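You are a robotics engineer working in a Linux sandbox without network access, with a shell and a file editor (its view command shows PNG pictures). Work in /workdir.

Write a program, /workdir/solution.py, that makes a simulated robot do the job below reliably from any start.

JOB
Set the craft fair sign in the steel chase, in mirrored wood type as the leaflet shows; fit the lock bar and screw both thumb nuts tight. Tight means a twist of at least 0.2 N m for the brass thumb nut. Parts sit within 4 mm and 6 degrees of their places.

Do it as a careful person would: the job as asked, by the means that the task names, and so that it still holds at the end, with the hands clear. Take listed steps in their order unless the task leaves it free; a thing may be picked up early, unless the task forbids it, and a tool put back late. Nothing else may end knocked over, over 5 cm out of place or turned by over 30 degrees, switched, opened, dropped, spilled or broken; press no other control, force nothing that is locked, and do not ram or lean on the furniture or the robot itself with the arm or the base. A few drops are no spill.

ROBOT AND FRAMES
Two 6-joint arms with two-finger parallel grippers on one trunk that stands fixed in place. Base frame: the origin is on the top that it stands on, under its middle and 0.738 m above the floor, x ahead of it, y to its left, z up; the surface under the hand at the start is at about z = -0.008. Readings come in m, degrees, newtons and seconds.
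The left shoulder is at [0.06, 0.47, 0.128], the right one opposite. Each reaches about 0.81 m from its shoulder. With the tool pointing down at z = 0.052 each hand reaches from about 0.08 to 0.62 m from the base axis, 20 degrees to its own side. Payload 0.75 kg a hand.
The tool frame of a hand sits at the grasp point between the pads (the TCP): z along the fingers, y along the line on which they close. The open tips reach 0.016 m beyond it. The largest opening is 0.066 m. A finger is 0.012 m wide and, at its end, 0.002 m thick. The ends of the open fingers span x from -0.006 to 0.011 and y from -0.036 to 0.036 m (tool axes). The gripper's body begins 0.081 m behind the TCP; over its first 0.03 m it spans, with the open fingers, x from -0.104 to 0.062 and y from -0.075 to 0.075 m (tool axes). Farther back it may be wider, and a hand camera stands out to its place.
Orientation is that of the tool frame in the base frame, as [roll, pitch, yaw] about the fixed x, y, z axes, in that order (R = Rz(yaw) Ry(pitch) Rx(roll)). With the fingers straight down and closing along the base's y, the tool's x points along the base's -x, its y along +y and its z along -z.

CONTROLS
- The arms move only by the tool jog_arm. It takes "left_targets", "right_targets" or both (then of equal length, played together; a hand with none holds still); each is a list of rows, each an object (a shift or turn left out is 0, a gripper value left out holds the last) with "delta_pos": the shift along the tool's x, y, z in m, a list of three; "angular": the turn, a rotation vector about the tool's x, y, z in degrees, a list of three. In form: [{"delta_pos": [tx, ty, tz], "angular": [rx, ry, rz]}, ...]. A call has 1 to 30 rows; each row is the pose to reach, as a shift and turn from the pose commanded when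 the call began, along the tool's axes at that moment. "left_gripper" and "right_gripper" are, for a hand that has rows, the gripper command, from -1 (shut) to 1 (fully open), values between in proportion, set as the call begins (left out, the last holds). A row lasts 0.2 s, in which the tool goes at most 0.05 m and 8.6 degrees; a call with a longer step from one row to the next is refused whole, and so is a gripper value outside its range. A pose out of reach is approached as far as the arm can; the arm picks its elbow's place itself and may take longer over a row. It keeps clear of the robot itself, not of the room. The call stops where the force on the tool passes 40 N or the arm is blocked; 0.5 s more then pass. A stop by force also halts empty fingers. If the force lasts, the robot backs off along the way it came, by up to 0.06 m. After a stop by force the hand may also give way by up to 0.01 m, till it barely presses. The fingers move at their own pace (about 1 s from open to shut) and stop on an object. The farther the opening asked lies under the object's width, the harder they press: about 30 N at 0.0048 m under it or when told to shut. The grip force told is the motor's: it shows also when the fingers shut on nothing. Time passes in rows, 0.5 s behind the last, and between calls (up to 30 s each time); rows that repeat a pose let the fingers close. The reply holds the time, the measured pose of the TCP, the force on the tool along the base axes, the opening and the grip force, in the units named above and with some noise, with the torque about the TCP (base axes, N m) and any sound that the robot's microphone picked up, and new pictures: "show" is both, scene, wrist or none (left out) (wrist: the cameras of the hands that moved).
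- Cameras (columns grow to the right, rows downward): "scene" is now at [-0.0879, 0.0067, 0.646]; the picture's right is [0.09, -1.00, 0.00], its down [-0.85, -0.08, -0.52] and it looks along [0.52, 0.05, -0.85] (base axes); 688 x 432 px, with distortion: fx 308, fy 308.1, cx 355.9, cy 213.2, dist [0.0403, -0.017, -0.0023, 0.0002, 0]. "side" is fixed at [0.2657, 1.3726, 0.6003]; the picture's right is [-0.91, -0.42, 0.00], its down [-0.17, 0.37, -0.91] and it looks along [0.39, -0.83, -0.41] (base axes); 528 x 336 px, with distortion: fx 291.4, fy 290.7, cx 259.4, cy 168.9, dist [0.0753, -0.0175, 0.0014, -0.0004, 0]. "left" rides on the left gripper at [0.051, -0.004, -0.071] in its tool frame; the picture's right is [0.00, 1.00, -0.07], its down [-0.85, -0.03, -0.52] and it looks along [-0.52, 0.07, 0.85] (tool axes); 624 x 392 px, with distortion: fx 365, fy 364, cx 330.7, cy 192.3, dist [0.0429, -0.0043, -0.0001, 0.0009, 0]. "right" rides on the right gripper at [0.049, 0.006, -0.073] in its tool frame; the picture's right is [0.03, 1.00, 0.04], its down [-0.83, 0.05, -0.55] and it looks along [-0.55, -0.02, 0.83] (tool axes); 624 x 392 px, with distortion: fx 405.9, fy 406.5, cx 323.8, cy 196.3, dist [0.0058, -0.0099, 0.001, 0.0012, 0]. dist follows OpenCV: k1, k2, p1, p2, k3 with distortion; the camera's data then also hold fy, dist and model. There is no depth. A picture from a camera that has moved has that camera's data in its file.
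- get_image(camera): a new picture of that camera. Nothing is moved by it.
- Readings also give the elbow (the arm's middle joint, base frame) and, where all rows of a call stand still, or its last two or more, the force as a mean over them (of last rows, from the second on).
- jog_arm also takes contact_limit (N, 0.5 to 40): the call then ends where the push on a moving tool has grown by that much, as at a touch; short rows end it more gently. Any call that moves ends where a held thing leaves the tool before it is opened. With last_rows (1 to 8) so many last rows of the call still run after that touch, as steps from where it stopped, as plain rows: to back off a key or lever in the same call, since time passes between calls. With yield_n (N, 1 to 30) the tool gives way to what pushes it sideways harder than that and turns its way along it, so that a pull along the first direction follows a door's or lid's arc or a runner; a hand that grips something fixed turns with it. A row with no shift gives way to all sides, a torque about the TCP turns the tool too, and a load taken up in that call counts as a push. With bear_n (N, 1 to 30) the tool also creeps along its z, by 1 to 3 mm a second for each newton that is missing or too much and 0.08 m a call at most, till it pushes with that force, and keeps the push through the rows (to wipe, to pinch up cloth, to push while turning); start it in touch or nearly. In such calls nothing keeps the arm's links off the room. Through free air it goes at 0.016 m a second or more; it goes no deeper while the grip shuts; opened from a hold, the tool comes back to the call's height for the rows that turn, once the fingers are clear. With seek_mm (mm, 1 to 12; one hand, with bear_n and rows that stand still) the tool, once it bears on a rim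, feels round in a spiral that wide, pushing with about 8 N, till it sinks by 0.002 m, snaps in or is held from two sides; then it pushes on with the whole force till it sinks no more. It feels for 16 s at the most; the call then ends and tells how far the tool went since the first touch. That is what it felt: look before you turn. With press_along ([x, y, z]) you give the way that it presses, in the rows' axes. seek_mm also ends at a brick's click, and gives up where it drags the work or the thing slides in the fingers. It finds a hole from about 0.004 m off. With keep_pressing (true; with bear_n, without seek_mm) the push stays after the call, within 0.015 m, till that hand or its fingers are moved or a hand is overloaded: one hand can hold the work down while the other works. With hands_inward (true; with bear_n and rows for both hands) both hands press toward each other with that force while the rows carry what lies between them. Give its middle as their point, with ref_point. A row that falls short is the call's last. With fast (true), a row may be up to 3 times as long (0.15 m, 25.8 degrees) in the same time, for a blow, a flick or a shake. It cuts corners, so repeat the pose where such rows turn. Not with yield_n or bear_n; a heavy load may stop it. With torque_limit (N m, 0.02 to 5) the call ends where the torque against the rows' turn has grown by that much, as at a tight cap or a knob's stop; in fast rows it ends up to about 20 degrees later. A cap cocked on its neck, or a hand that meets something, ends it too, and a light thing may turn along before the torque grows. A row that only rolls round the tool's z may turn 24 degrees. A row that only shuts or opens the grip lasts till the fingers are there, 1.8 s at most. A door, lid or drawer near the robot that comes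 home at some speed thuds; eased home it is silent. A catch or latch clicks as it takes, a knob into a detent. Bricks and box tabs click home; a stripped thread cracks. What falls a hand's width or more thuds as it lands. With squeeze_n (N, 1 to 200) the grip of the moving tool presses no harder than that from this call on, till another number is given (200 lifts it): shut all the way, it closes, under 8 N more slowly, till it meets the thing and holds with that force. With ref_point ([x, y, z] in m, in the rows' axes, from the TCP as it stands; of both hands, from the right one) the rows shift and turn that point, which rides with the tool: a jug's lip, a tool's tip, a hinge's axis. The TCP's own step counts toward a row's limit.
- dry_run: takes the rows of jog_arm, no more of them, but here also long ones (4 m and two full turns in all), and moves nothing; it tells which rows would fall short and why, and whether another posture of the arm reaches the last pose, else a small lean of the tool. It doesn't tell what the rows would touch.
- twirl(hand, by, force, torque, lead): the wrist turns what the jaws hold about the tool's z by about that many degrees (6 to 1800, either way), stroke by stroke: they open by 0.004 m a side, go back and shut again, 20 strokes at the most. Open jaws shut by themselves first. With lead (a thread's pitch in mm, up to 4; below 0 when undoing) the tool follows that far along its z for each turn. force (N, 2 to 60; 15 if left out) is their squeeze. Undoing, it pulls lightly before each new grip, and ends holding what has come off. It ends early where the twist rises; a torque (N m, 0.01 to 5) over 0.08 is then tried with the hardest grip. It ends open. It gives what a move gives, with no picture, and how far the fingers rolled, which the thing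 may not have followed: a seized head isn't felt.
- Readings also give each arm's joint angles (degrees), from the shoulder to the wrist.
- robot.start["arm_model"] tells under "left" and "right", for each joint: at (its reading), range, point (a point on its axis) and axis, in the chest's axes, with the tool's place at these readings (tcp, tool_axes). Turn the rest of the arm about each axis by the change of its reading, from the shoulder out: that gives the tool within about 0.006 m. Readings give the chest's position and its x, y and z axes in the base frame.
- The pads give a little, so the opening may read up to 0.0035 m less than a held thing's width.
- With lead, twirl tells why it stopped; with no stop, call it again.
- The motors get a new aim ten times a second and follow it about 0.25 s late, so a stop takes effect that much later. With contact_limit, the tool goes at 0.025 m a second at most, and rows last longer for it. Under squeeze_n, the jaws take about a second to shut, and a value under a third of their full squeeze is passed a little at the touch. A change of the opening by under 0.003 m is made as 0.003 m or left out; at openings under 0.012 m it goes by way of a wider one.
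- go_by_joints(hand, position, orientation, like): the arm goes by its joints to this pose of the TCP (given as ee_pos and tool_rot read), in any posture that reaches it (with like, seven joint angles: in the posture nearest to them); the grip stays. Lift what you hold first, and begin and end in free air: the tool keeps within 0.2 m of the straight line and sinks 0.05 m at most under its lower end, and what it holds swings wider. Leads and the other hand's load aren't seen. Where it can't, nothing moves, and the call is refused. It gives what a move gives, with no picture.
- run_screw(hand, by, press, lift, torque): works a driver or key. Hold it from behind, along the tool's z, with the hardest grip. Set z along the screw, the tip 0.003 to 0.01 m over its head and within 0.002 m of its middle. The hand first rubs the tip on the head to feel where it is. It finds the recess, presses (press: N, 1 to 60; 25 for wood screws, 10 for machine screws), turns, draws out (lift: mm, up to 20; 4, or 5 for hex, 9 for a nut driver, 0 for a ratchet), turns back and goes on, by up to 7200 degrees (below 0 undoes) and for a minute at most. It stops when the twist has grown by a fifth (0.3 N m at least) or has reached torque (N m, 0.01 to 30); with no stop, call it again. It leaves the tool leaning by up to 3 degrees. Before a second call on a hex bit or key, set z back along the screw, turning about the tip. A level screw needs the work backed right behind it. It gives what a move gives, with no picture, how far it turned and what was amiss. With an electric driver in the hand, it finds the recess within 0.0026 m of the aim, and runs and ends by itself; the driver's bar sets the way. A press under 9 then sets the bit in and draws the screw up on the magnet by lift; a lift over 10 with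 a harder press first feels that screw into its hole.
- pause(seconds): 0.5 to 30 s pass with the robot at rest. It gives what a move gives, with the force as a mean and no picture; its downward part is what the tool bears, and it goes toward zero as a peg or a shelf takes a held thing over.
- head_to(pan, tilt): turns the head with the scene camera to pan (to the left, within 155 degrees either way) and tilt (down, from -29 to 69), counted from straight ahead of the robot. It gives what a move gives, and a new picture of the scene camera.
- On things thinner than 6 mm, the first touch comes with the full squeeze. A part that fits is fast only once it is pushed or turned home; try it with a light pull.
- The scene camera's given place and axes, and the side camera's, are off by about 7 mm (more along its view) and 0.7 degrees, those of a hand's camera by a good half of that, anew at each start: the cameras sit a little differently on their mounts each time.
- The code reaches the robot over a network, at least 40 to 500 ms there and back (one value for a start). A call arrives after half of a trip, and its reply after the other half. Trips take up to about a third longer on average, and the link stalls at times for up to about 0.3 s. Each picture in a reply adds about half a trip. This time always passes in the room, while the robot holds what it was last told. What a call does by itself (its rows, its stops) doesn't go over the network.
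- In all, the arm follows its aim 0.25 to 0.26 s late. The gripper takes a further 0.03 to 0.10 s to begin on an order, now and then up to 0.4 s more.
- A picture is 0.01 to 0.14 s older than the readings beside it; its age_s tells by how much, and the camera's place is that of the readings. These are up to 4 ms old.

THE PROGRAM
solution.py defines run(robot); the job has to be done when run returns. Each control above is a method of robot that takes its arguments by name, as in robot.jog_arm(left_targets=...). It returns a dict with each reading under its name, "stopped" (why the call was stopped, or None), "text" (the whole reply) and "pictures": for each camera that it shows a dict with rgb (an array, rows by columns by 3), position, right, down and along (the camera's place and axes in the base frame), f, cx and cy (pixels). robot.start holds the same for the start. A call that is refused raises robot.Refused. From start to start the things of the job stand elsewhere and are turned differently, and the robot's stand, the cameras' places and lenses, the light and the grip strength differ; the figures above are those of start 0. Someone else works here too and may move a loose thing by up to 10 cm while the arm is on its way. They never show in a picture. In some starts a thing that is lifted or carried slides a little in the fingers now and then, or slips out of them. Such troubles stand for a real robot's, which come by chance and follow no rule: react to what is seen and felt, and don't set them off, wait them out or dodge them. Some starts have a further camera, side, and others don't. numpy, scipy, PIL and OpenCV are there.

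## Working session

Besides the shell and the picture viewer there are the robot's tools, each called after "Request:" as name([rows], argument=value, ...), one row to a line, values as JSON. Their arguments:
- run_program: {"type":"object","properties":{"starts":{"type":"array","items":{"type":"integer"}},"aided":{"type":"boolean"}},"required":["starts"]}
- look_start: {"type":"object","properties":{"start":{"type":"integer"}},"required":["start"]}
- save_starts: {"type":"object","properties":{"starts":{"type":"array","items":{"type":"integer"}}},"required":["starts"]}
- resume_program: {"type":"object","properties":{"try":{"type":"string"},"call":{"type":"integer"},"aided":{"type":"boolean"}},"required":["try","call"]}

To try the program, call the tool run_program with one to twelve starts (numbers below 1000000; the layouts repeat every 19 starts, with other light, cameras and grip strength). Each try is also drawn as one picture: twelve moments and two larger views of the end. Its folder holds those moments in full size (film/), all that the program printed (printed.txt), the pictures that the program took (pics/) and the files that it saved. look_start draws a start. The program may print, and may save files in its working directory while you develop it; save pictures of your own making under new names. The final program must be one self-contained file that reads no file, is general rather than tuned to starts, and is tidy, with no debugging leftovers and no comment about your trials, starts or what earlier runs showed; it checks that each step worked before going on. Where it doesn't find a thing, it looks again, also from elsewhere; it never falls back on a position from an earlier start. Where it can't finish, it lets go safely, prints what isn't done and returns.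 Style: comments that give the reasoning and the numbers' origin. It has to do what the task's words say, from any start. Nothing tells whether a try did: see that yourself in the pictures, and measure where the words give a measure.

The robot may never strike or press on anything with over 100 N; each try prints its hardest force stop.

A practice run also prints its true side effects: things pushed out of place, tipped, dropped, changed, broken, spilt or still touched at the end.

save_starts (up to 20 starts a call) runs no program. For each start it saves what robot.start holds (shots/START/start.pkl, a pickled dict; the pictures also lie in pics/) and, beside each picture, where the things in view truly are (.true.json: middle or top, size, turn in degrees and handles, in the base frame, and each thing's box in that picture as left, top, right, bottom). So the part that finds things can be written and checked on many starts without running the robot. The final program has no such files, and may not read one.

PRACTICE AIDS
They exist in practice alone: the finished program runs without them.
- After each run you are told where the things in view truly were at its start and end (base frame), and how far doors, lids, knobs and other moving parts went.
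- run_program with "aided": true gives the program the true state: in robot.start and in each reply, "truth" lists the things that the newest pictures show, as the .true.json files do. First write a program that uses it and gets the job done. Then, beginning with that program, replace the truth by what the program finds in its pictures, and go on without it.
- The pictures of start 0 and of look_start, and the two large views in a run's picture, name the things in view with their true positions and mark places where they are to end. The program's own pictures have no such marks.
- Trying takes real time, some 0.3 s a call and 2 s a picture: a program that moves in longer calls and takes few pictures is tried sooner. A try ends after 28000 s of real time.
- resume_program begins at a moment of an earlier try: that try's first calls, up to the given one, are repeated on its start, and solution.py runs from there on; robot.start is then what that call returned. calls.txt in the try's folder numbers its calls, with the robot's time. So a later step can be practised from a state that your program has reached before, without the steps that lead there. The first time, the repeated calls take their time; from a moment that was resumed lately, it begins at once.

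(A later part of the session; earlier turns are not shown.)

```bash
cd /workdir && wc -l src/* && cat build.sh && cat src/72_handle*
```

```text
    21 src/00_header.py
    92 src/10_geometry.py
    75 src/20_kinematics.py
   177 src/30_view.py
   201 src/40_locate.py
   271 src/50_parts.py
   357 src/55_find.py
   198 src/60_arm.py
   200 src/65_bench.py
   141 src/70_shop.py
   305 src/72_handle.py
   137 src/75_type.py
   118 src/80_bar.py
   130 src/85_nuts.py
    45 src/90_run.py
  2468 total
#!/bin/bash
# build.sh [extra files]: joins src/*.py (and development files) into solution.py; without extras, lines ending in #DEV are dropped
cd /workdir
python3 - "$@" <<'PY'
import glob,sys
parts=[open(f).read().strip('\n') for f in sorted(glob.glob('src/*.py'))+sys.argv[1:]]
t='\n\n\n'.join(parts)+'\n'
if len(sys.argv)==1: t=''.join(l for l in t.splitlines(True) if not l.rstrip().endswith('#DEV'))
open('solution.py','w').write(t)
PY
python3 -c "import ast;ast.parse(open('/workdir/solution.py').read())" && wc -l solution.py
# ------------------------------------------------------------------------------------------------
# Taking parts and putting them down
# ------------------------------------------------------------------------------------------------

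# Tilted by more than this, the gripper's body would come down to the bench.
MOST_TILT = 38


@dataclass(eq=False)
class Move:
    """A way to take a part: the tool's pose and the part's width there, and the part's pose to be.

    If that is in the chase, the chase is given too.
    """

    arm: Arm
    part: Part
    tool: np.ndarray
    width: float
    target: np.ndarray = None
    chase: Part = None

    def __post_init__(self):
        # The part's pose in the tool frame: as planned at first, later as seen.
        self.grip = inverse(self.tool) @ self.part.pose
        self.seat = self.chase and inverse(self.chase.pose) @ self.target
        self.opening = self.width + 12

    def there(self, offset=0):
        """The tool's pose that holds the part at its target, or shifted from it."""
        return moved(self.target, offset) @ inverse(self.grip)

    @property
    def error(self):
        """How far the held part is from its target."""
        return gap(self.target, self.arm.pose @ self.grip)[:3]

    @property
    def holds(self):
        # The pads give by up to 3.5 mm.
        return -4.5 < self.arm.opening - self.width < 1.5

    def possible(self, bench, tool, ignore=()):
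        return all(bench.reachable(self.arm, pose, self.opening, [self.part, *ignore], 0.5) for pose in (tool, above(tool)))

    @property
    def cost(self):
        """Tilt is bad, and so are joints near their limits and, a little, a long way to the part."""
        joints = [self.arm.rough_joints(tool) for tool in (self.tool, self.there())]
        cramped = max(0, 12 - min(map(joint_room, joints)))
        return angle(self.tool[:3, 2], -Z) + cramped + abs(joints[0] - self.arm.joints).max() / 60


def above(tool, least=42):
    """Lifted to where a held part passes 10 mm or more over the type and the studs."""
    return moved(tool, max(least, 76 - tool[2, 3]) * Z)


def tool_at(point, closing, tilt):
    """The tool with its fingertips at a point, as steep as the closing line allows, then tilted."""
    forward = unit(closing * closing[2] - Z)
    return frame(np.c_[np.cross(closing, forward), closing, forward], point) @ turn(Y, tilt) @ shift(*-FINGERTIP)


def resting(part, axes, spot):
    """The part with these axes on the bench, its middle over a spot."""
    posed = replace(part, pose=frame(axes, 0))
    return replace(part, pose=frame(axes, spot - (*posed.middle[:2], posed.body()[:, 2].min())))


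def toppled(part):
    """The part as it will lie on the board when it is let go."""
    axes = part.pose[:3, :3].T
    up = axes[2] if part.lean < part.shape.rights_itself else max((*axes, *-axes), key=lambda axis: axis[2])
    return resting(part, aligned(part.pose, up, Z)[:3, :3], part.middle * (1, 1, 0))


def free_spots(bench, part):
    spots = lattice(np.r_[30 - BOARD, 0], np.r_[BOARD - 30, 0], 15)
    return spots[np.min([other.distance(spots + 5 * Z) for other in bench.parts if other is not part], axis=0) > 40]


def lies_free(bench, part):
    body = part.body(20)
    return (abs(body[:, :2]) < BOARD).all() and all(other.distance(body).min() > 15 for other in bench.parts)


def rightings(bench, arms, part):
    """Ways to take a part, the easiest first, each with the axes at which to let go of it.

    A part that lies face down gets as far as its side. One that is hemmed in beside the board may
    have to be lifted onto the board as it lies.
    """
    ways = []
    tilts = np.linspace(-MOST_TILT, MOST_TILT, 7)
    # The fingertips reach just past the part's middle, but in the chase they stay above the rail.
    depth = -3 if bench.chase.distance(part.middle) < 15 else 2
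    for arm, (line, width), flip, tilt in itertools.product(arms, part.shape.grips, (1, -1), tilts):
        closing = flip * part.pose[:3, :3] @ line
        if abs(closing[2]) > 0.75:
            continue
        move = Move(arm, part, tool_at(part.middle, closing, tilt) @ shift(0, 0, depth), part.scale * width)
        if not move.possible(bench, move.tool):
            continue
        if part.lean > 60 and ground(part.middle) < 0:
            ways.append((1000 + abs(tilt), move, part.pose[:3, :3]))
        back, across = -move.tool[:3, 2], np.cross(closing, part.pose[:3, 2])
        for up in (across, -across) if part.lean > 120 else (part.pose[:3, 2],):
            short = max(0, angle(back, up) - MOST_TILT - 0.5)
            if short < part.shape.rights_itself:
                up = spin(unit(np.cross(up, back)) * short * DEGREE) @ up
                cost = max(angle(back, Z), angle(back, up)) + 2 * short + replace(move, target=part.pose).cost / 2
                ways.append((cost, move, aligned(part.pose, up, Z)[:3, :3]))
    return [way[1:] for way in sorted(ways, key=lambda way: way[0])]


def staging_move(shop, part, goal, onward):
    """A way to put a part down face up on a free spot, from where onward has a move for it.

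    That rights a part that leans or lies on its side, and hands one over to the other arm.
    """
    bench, spots = shop.bench, free_spots(shop.bench, part)
    fetcher = min(shop.arms, key=lambda arm: arm.stretch(goal))
    rest = copy.copy(bench)
    rest.strike(part)
    for move, axes in rightings(bench, shop.arms, part):
        # A good spot is near the way, and from 250 to 510 mm before the shoulders of both arms.
        costs = norm(spots - goal, axis=1) + 1.2 * norm(spots - part.middle, axis=1)
        costs += sum(np.maximum(abs(arm.stretch(spots) - 380) - 130, 0) ** 2 / 8 for arm in (move.arm, fetcher))
        for yaw, spot in itertools.product(sorted(range(-180, 180, 30), key=abs), spots[np.argsort(costs)[:48:3]]):
            lain = resting(part, spin(Z * yaw * DEGREE) @ axes, spot)
            move.target = lain.pose
            if lies_free(rest, lain) and move.possible(rest, move.there()) and (lain.lean > 60 or onward(rest, toppled(lain))):
                return move
    raise Stuck(f"no hand can take the {part.shape.name} where it lies")


def look_closer(shop, part):
    """From afar, how a small part leans or lies can't be told for sure. Gives it as seen from close by."""
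    if part.lean < 8 or part.shape is BAR:
        return part
    views = shop.look_round(part)
    shop.bench.strike(part)
    shop.bench.note_small_parts(views, shop.base)
    return next((other for other in shop.bench.of(part.shape) if norm(other.middle - part.middle) < 20), None)


def approach(shop, part, plan):
    """Brings a hand over a part and gives the move planned from a close look; None if it is gone."""
    move = plan()
    for _ in range(4):
        arm = move.arm
        note('move', part.shape.name, part.middle.round(), round(part.lean), arm.name, bool(move.chase), move.target[:3, 3].round(), 'tilt', round(angle(move.tool[:3, 2], -Z)), round(angle(move.there()[:3, 2], -Z)))  #DEV
        shop.travel(arm, above(move.tool), FULL_OPENING)
        view = arm.look()
        if shop.bench.chase.distance(part.middle) < 20:
            shop.bench.recheck_chase(view)
        if not shop.bench.recheck(part, view):
            note('  GONE')  #DEV
            return None
        move = plan()
        if move.arm is arm and max(apart(arm.pose, above(move.tool))) < 16:
            return move
    return None


def take(shop, *moves):
    """Grips a part with one hand or both; False, with the hands lifted again, if that fails."""
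    rig, arms = shop.rig, [move.arm for move in moves]
    rig.grip(arms, moves[0].opening)
    down = rig.glide({move.arm: [move.tool @ shift(0, 0, -18), move.tool] for move in moves})
    note('  down', *[six(gap(m.tool, m.arm.pose))[:3] for m in moves])  #DEV
    # A hand that stays some mm short has come down on something.
    if down and all(gap(move.tool, move.arm.pose)[2] < 4 for move in moves):
        rig.settle({move.arm: move.tool for move in moves}, 1.2, under=4)
        rig.grip(arms, 0)
        note('  shut', *[f'{m.arm.opening - m.width:.1f} {six(gap(m.tool, m.arm.pose))[:3]} {rig.reply[m.arm.name + "_grasp_force"]}' for m in moves])  #DEV
        if all(move.holds for move in moves):
            shop.held = moves
            return True
    note('  MISSED')  #DEV
    let_go(shop, *moves)
    return False


def let_go(shop, *moves):
    shop.held = ()
    shop.rig.grip([move.arm for move in moves], max(move.opening for move in moves))
    shop.rig.glide({move.arm: [move.arm.pose @ shift(0, 0, -18), above(move.arm.pose)] for move in moves}, 8)


def check_grip(shop, move):
    """Measures the part in the fingers, and the chase in the same picture; False if it isn't held."""
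    if not move.holds:
        note('  SLIPPED OUT', move.arm.opening)  #DEV
        return False
    view = move.arm.look()
    held = seen_again(replace(move.part, pose=move.arm.pose @ move.grip), view)
    note('  held', held and six(gap(move.grip, inverse(move.arm.pose) @ held.pose)), held and held.support)  #DEV
    if not held:
        return False
    move.part.pose, move.grip = held.pose, inverse(move.arm.pose) @ held.pose
    if move.chase:
        shop.bench.recheck_chase(view, move.part)
        move.target = move.chase.pose @ move.seat
    return True


def bring(shop, move):
    """Carries the gripped part to above its target; False if it got out of hand on the way."""
    shop.bench.strike(move.part)
    lifted = move.arm.glide(above(move.tool), pace=8) and move.holds
    return lifted and shop.travel(move.arm, above(move.there())) and check_grip(shop, move)


def slip_on(shop, moves, rise, depth):
    """Lowers each hand's hole by depth over its stud, whose top is rise above the move's target.

    The studs' chamfer takes up 1 mm. Under pressure the soft joints would jump by more than that,
    so a part that lands on a stud's top is lifted again for a new aim.
    """
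    rig = shop.rig
    for attempt in range(12):
        rig.glide({move.arm: [move.there((rise + 3.5) * Z)] for move in moves}, 4)
        if not all(check_grip(shop, move) for move in moves):
            return False
        # From the fourth try on the aim spirals outward, in case the pictures mislead.
        aside = 0.4 * np.sqrt(max(0, attempt - 2)) * turn(Z, 137 * attempt)[:3, 0]
        rig.settle({move.arm: move.there(aside + (rise + 2) * Z) for move in moves}, 0.45)
        note('  over stud', *[m.error - rise * Z for m in moves])  #DEV
        rig.glide({move.arm: [moved(move.arm.pose, aside + (rise - depth) * Z - move.error)] for move in moves}, 2)
        note('  on stud', *[m.error - rise * Z for m in moves])  #DEV
        # A part that was pushed up in the fingers would pass for one that sank.
        if not all(check_grip(shop, move) for move in moves if move.error[2] < rise - 2.3):
            return False
        moves = [move for move in moves if move.error[2] > rise - 2.3 or norm(move.error[:2]) > 3]
        if not moves:
            return True
    return False


def release(shop, move):
    """Lets go of a part at its target and looks where it has come to lie; gives the picture."""
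    let_go(shop, move)
    part, view = move.part, move.arm.look()
    part.pose = move.target
    if move.chase:
        shop.bench.recheck_chase(view, part)
    else:
        part.pose = toppled(part).pose
    if not part.unread:
        shop.bench.recheck(part, view)
    note('  placed', part in shop.bench.parts, six(gap(move.target, part.pose)))  #DEV
    return view


def stage(shop, move):
    if take(shop, move) and bring(shop, move):
        move.arm.glide(move.there(0.5 * Z), pace=4)
        release(shop, move)


def fetch(shop, part, goal, direct):
    """Grips a part for the move that direct gives for it, and gives that move.

    If there is none, the part is put down where there will be one, and None is given.
    """
    move = approach(shop, part, lambda: direct(shop.bench, part) or staging_move(shop, part, goal, direct))
    if move and not move.chase:
        stage(shop, move)
    return move if move and move.chase and take(shop, move) else None


def set_down_poses(bench, move):
    """The tool's poses that hold a part, turned as it is, just over a free spot; the nearest first."""
    spots, hand = free_spots(bench, move.part), move.arm.pose
    for height, spot in itertools.product((2, 6, 12), spots[np.argsort(norm(spots - hand[:3, 3], axis=1))[:120]]):
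        lain = resting(move.part, (hand @ move.grip)[:3, :3], spot + height * Z)
        if lies_free(bench, lain) and move.possible(bench, lain.pose @ inverse(move.grip)):
            yield lain.pose @ inverse(move.grip)


def put_away(shop):
    """Frees the hands after a move that failed. What is still in them is let go just over the bench."""
    moves, bench = shop.held, shop.bench
    if not moves:
        return
    note('  PUT AWAY', [m.arm.opening for m in moves])  #DEV
    for move in moves:
        bench.strike(move.part)
    if moves[0].part.shape is NUT and norm(moves[0].error) < 3:
        # Its thread may have taken, and would lift the chase.
        let_go(shop, *moves)
        return
    shop.rig.glide({move.arm: [above(move.arm.pose, 0)] for move in moves})
    if all(move.arm.opening < 6 for move in moves):
        shop.held = ()
        return
    if len(moves) == 2:
        shop.rig.glide({move.arm: [above(move.tool), moved(move.tool, 2 * Z)] for move in moves})
    else:
        tool = next(set_down_poses(bench, moves[0]), moves[0].tool)
        shop.travel(moves[0].arm, above(tool))
        moves[0].arm.glide(tool, pace=4)
    let_go(shop, *moves)
```

```bash
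cd /workdir && cat src/80_bar* src/85_nuts* src/90_run*
```

```text
# ------------------------------------------------------------------------------------------------
# Fitting the lock bar
# ------------------------------------------------------------------------------------------------

# Each hand takes the bar at one hole, so that its camera sees that hole and the chase round its
# stud. The fingertips are this high up the bar.
BAR_GRIP = 4
# Between the bar and the end blocks there is no room for a finger. So the bar is let go this high
# over the plate, with the studs right through it, and slides down the rest of the way.
BAR_DROP = RAIL_TOP - PLATE_TOP - BAR_GRIP + 2.5


def bar_seat(bench):
    return Part(BAR, bench.in_chase((STUD_X, 0, PLATE_TOP)), bench.scale)


def bar_end(bar, arm):
    """The bar with its origin at the hole on an arm's side, and y pointing out along it."""
    ends = (bar.pose @ turn(Z, way) @ shift(0, bar.scale * STUD_Y, 0) for way in (0, 180))
    return Part(BAR_END, max(ends, key=lambda end: arm.side * end[1, 3]), bar.scale)


def end_move(bench, arm, end):
    """The best way for a hand to take its end of the bar to its stud, if there is one."""
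    seat = bar_end(bar_seat(bench), arm)
    tools = (tool_at(end.point((BAR_GRIP + abs(tilt) / 20) * Z), -end.pose[:3, 0], tilt) for tilt in (0, 10, -10, 20, -20))
    moves = [Move(arm, end, tool, end.scale * 2 * BAR_HALF[0], seat.pose, bench.chase) for tool in tools]
    return min((move for move in moves if move.possible(bench, move.tool, bench.of(BAR))
                and move.possible(bench, move.there((BAR_DROP + 1) * Z), bench.of(BAR))), key=lambda move: move.cost, default=None)


def bar_moves(bench, arms, bar):
    """A move for each hand, if the bar lies flat and about along the chase, and both can get at it."""
    if bar.lean > 8 or abs(bar.pose[:3, 1] @ bench.chase.pose[:3, 1]) < np.cos(25 * DEGREE):
        return None
    moves = [end_move(bench, arm, bar_end(bar, arm)) for arm in arms]
    return moves if all(moves) else None


def bar_fitted(bench):
    return any(norm(bar.middle - bar_seat(bench).middle) < 2 for bar in bench.of(BAR))


def approach_bar(shop, moves):
    """Brings both hands over the bar and gives their moves from a close look; None if it is gone."""
    # From their parking places the hands can't cross.
    for arm in shop.arms:
        shop.park(arm)
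    for move in moves:
        shop.move(move.arm, above(move.tool), FULL_OPENING)
    closer = []
    for move in moves:
        view = move.arm.look()
        end = seen_again(move.part, view)
        note('  end', end and six(gap(move.part.pose, end.pose)), end and end.support)  #DEV
        closer.append(end and end_move(shop.bench, move.arm, levelled(end, view)))
    return closer if all(closer) else None


def thread_bar(shop, moves):
    """Carries the gripped bar over the studs and lowers it onto them; False if that fails."""
    rig, rise = shop.rig, shop.bench.scale * (STUD_TOP - PLATE_TOP)
    if not (rig.glide({move.arm: [above(move.tool), move.there((rise + 20) * Z)] for move in moves})
            and all(check_grip(shop, move) for move in moves) and slip_on(shop, moves, rise, 5)):
        return False
    rig.glide({move.arm: [move.there(BAR_DROP * Z)] for move in moves}, 2)
    note('  down', *[m.error for m in moves])  #DEV
    return all(move.error[2] < BAR_DROP + 4 for move in moves)


def bar_height(shop, move):
    """How far one end of the bar on the studs is over the plate; None if it isn't there."""
    view = move.arm.look()
    shop.bench.recheck_chase(view, bar_seat(shop.bench))
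    seat = bar_end(bar_seat(shop.bench), move.arm)
    end = best(fit(replace(seat, pose=moved(seat.pose, height * Z)), [view], ON_STUD) for height in range(0, 25, 4))
    note('  seated', six(gap(seat.pose, end.pose)), end.support)  #DEV
    return end.pose[2, 3] - seat.pose[2, 3] if end.support > 0.5 else None


def press_bar(shop, moves):
    """Presses down a bar that hangs on the studs, with shut fingers 22 mm inside each stud."""
    ends = {move.arm: bar_end(bar_seat(shop.bench), move.arm) for move in moves}
    tools = {move.arm: move.there(ends[move.arm].point((-2, -22, BAR_TOP - BAR_GRIP - 3)) - move.target[:3, 3]) for move in moves}
    shop.rig.grip(shop.arms, 0)
    shop.rig.glide({arm: [above(tool), tool] for arm, tool in tools.items()}, 3)
    shop.rig.glide({arm: [above(tool)] for arm, tool in tools.items()})
    shop.rig.grip(shop.arms, FULL_OPENING)


def fit_bar(shop):
    """Takes the next step toward having the bar on the studs."""
    bench = shop.bench
    if not bench.of(BAR):
        bench.parts += filter(None, [shop.search(lambda views: find_bar(views, bench.scale), shop.last_spot)])
    if not bench.of(BAR):
        raise Stuck("the lock bar was not found")
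    bar = bench.of(BAR)[0]

    def both_hands(on, part):
        return bar_moves(on, shop.arms, part)

    if not (moves := both_hands(bench, bar)):
        if move := approach(shop, bar, lambda: staging_move(shop, bar, bar_seat(bench).middle, both_hands)):
            stage(shop, move)
        return
    moves = approach_bar(shop, moves)
    bench.strike(bar)
    if moves and take(shop, *moves) and thread_bar(shop, moves):
        let_go(shop, *moves)
        for _ in range(3):
            heights = [bar_height(shop, move) for move in moves]
            if None in heights:
                break
            if max(heights) < 2:
                bench.note(bar_seat(bench))
                break
            press_bar(shop, moves)
# ------------------------------------------------------------------------------------------------
# Screwing on the thumb nuts
# ------------------------------------------------------------------------------------------------

# The fingertips are this high up the nut, which is knurled from 4 mm up.
NUT_GRIP = 4
# The nut drops this far over the stud before its thread takes. From there it has some seven turns
# to go, of a mm each.
THREAD_START = 4.2
# The hand rolls from -175 to 175 degrees.
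STROKE = 300
# The twist is read from the wrist's motor, with up to 0.09 N m of friction and 0.04 of noise in it.
# So a nut is turned to FIRM if the fingers hold that much, and at TIGHT it has the 0.2 N m asked for.
FIRM, TIGHT = 0.42, 0.33


def nut_tool(nut, yaw):
    """The tool on a nut. The nut has to be on the tool's axis, about which it will turn."""
    return shift(*nut.pose[:3, 3]) @ shift(0, 0, NUT_GRIP + TIP) @ turn(Z, yaw) @ TOOL_DOWN


def nut_move(bench, arms, nut, side):
    """The best way to take a nut straight onto a stud, if there is one."""
    if nut.lean > 8:
        return None
    # Over the stud the camera is to be on the inner side, from where it sees the end of the chase.
    inward = -side * bench.chase.pose[:3, 1]
    moves = []
    for arm, yaw in itertools.product(arms, range(0, 360, 20)):
        axes = spin(Z * (np.arctan2(inward[1], inward[0]) + (180 - yaw) * DEGREE)) @ aligned(nut.pose, nut.pose[:3, 2], Z)[:3, :3]
        target = frame(axes, bench.stud_top(side) - THREAD_START * Z)
        moves.append(Move(arm, nut, nut_tool(nut, yaw), nut.scale * NUT_WIDTH, target, bench.chase))
    moves.sort(key=lambda move: move.cost)
    return next((move for move in moves if move.possible(bench, move.tool) and move.possible(bench, move.there())), None)


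def put_nut_on(shop, side):
    """Takes the next step toward having a nut on a stud."""
    bench, top = shop.bench, shop.bench.stud_top(side)

    def loose(_views=()):
        likeliest = sorted(bench.of(NUT), key=lambda nut: nut.support)[-2:]
        return [nut for nut in likeliest if not bench.sits_on(nut, -side)]

    if not shop.search(loose, shop.last_spot):
        raise Stuck("a thumb nut was not found")
    if bench.nut_on(side):
        return
    nut = look_closer(shop, min(loose(), key=lambda nut: norm(nut.middle - top) - norm(nut.middle - bench.stud_top(-side))))
    move = nut and fetch(shop, nut, top, lambda on, part: nut_move(on, shop.arms, part, side))
    if move and bring(shop, move) and slip_on(shop, [move], THREAD_START, THREAD_START):
        release(shop, move)


def roll(arm, degrees, step, **options):
    """Rolls the hand by up to step degrees a row; False if it is stopped."""
    count = int(abs(degrees) / step) + 1
    return arm.rig.jog({arm: [arm.command @ turn(Z, degrees * (row + 1) / count) for row in range(count)]}, **options)


def pull_tight(move):
    """Turns the gripped nut about its own axis in small steps; gives the greatest twist that was read."""
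    arm, most = move.arm, 0
    axis = shift(*carry(inverse(move.tool), move.part.middle))
    start = (arm.pose @ axis)[:2, 3]
    for _ in range(9):
        turned = arm.rig.jog({arm: [arm.command @ axis @ turn(Z, 5) @ inverse(axis)]})
        most = max(most, arm.rig.reply[f"{arm.name}_moment"][2])
        note('  twist', arm.rig.reply[f"{arm.name}_moment"][2], 'lag', 0.152 * abs(arm.linkage.joints(arm.command)[5] - arm.joints[5]), (arm.pose @ axis)[:2, 3] - start, arm.opening)  #DEV
        # Fingers that slip on the knurl soon roll off the nut.
        if not turned or most >= FIRM or norm((arm.pose @ axis)[:2, 3] - start) > 2:
            break
    return most


def screw_down(shop, side):
    """Runs the nut on a stud down, stroke by stroke, and tightens it; True if it is tight."""
    rig, bench, nut = shop.rig, shop.bench, shop.bench.nut_on(side)
    arm = min(shop.arms, key=lambda arm: arm.stretch(nut.middle))
    wound_back = STROKE / 2 + arm.linkage.sense * arm.joints_for(nut_tool(nut, 0))[5]
    move = Move(arm, nut, nut_tool(nut, wound_back), nut.scale * NUT_WIDTH)
    shop.travel(arm, above(move.tool), move.opening)

    def nut_seen():
        view = arm.look()
        bench.recheck_chase(view)
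        return bench.recheck(nut, view) and bench.sits_on(nut, side)

    if not nut_seen():
        return False
    arm.glide(nut_tool(nut, wound_back), pace=4)
    bears, twists = False, []
    for _ in range(20):
        before = copy.copy(nut)
        if not nut_seen():
            # From so close too little of the chase shows. The next look from above decides.
            bench.note(before)
            break
        height = nut.pose[2, 3] - bench.scale * (PLATE_TOP + BAR_TOP)
        note('  nut', nut.pose[:2, 3] - bench.stud_top(side)[:2], height, nut.lean)  #DEV
        # The middle of the pads, which hold best there, is not on the axis of the hand.
        move.tool = nut_tool(nut, wound_back) @ shift(-PAD_MIDDLE * bears, 0, 0)
        rig.settle({arm: move.tool}, 0.8, 2, 3)
        rig.grip([arm], 0)
        if not move.holds:
            break
        if bears:
            twists.append(pull_tight(move) if height < 2.5 else 0)
            bears = twists[-1] > 0.2
            if twists[-1] >= FIRM or len(twists) > 2 and max(twists) >= TIGHT:
                break
        else:
            # A light push makes the thread take.
            arm.follow([arm.joints_for(moved(arm.pose, -1.5 * Z))])
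            bears = not roll(arm, STROKE, 10.1, torque_limit=0.12)
            note('  stroke', arm.joints[5], rig.reply[f"{arm.name}_moment"][2], rig.reply[f"{arm.name}_ft_force"], six(gap(move.tool, arm.pose))[:3])  #DEV
        rig.grip([arm], move.opening)
        roll(arm, -STROKE / 2 - arm.linkage.sense * arm.joints[5], 23)
    let_go(shop, move)
    return max(twists, default=0) >= TIGHT


def screw_nut(shop, side):
    for _ in range(8):
        if not shop.bench.nut_on(side):
            put_nut_on(shop, side)
            put_away(shop)
        elif screw_down(shop, side):
            return
    raise Stuck("a thumb nut would not go on tight")
# ------------------------------------------------------------------------------------------------
# The job
# ------------------------------------------------------------------------------------------------


def lock_up(shop, tight):
    """Does all that is still to be done, in the leaflet's order. Tight lists the finished studs."""
    for attempt in itertools.count():
        if bar_fitted(shop.bench):
            break
        if attempt == 7:
            raise Stuck("the lock bar would not go on the studs")
        # A bar that didn't go on may have pushed the type, so that is looked over before each try.
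        set_line(shop)
        fit_bar(shop)
        put_away(shop)
    for side in (1, -1):
        if side not in tight:
            screw_nut(shop, side)
            tight.append(side)


def run(robot):
    shop, tight = Shop(robot), []
    try:
        for _ in range(4):
            shop.survey()
            try:
                lock_up(shop, tight)
                break
            except Lost:
                note('LOST')  #DEV
                put_away(shop)
        else:
            raise Stuck("the chase doesn't stay where it is seen")
        print("The sign is set, the lock bar is on and both thumb nuts are tight.")
    except (Stuck, robot.Refused) as trouble:
        bench = shop.bench
        placed, bar = (sum(map(bool, bench.line)), bar_fitted(bench)) if bench.of(CHASE) else (0, False)
        print(f"Not done: {trouble}. {len(LINE) - placed} of {len(LINE)} blocks are not set, "
              f"the lock bar is {'on' if bar else 'not on'}, and {2 - len(tight)} of 2 thumb nuts are not tight.")
    with contextlib.suppress(robot.Refused):
        put_away(shop)
        for arm in shop.arms:
            shop.park(arm)
```

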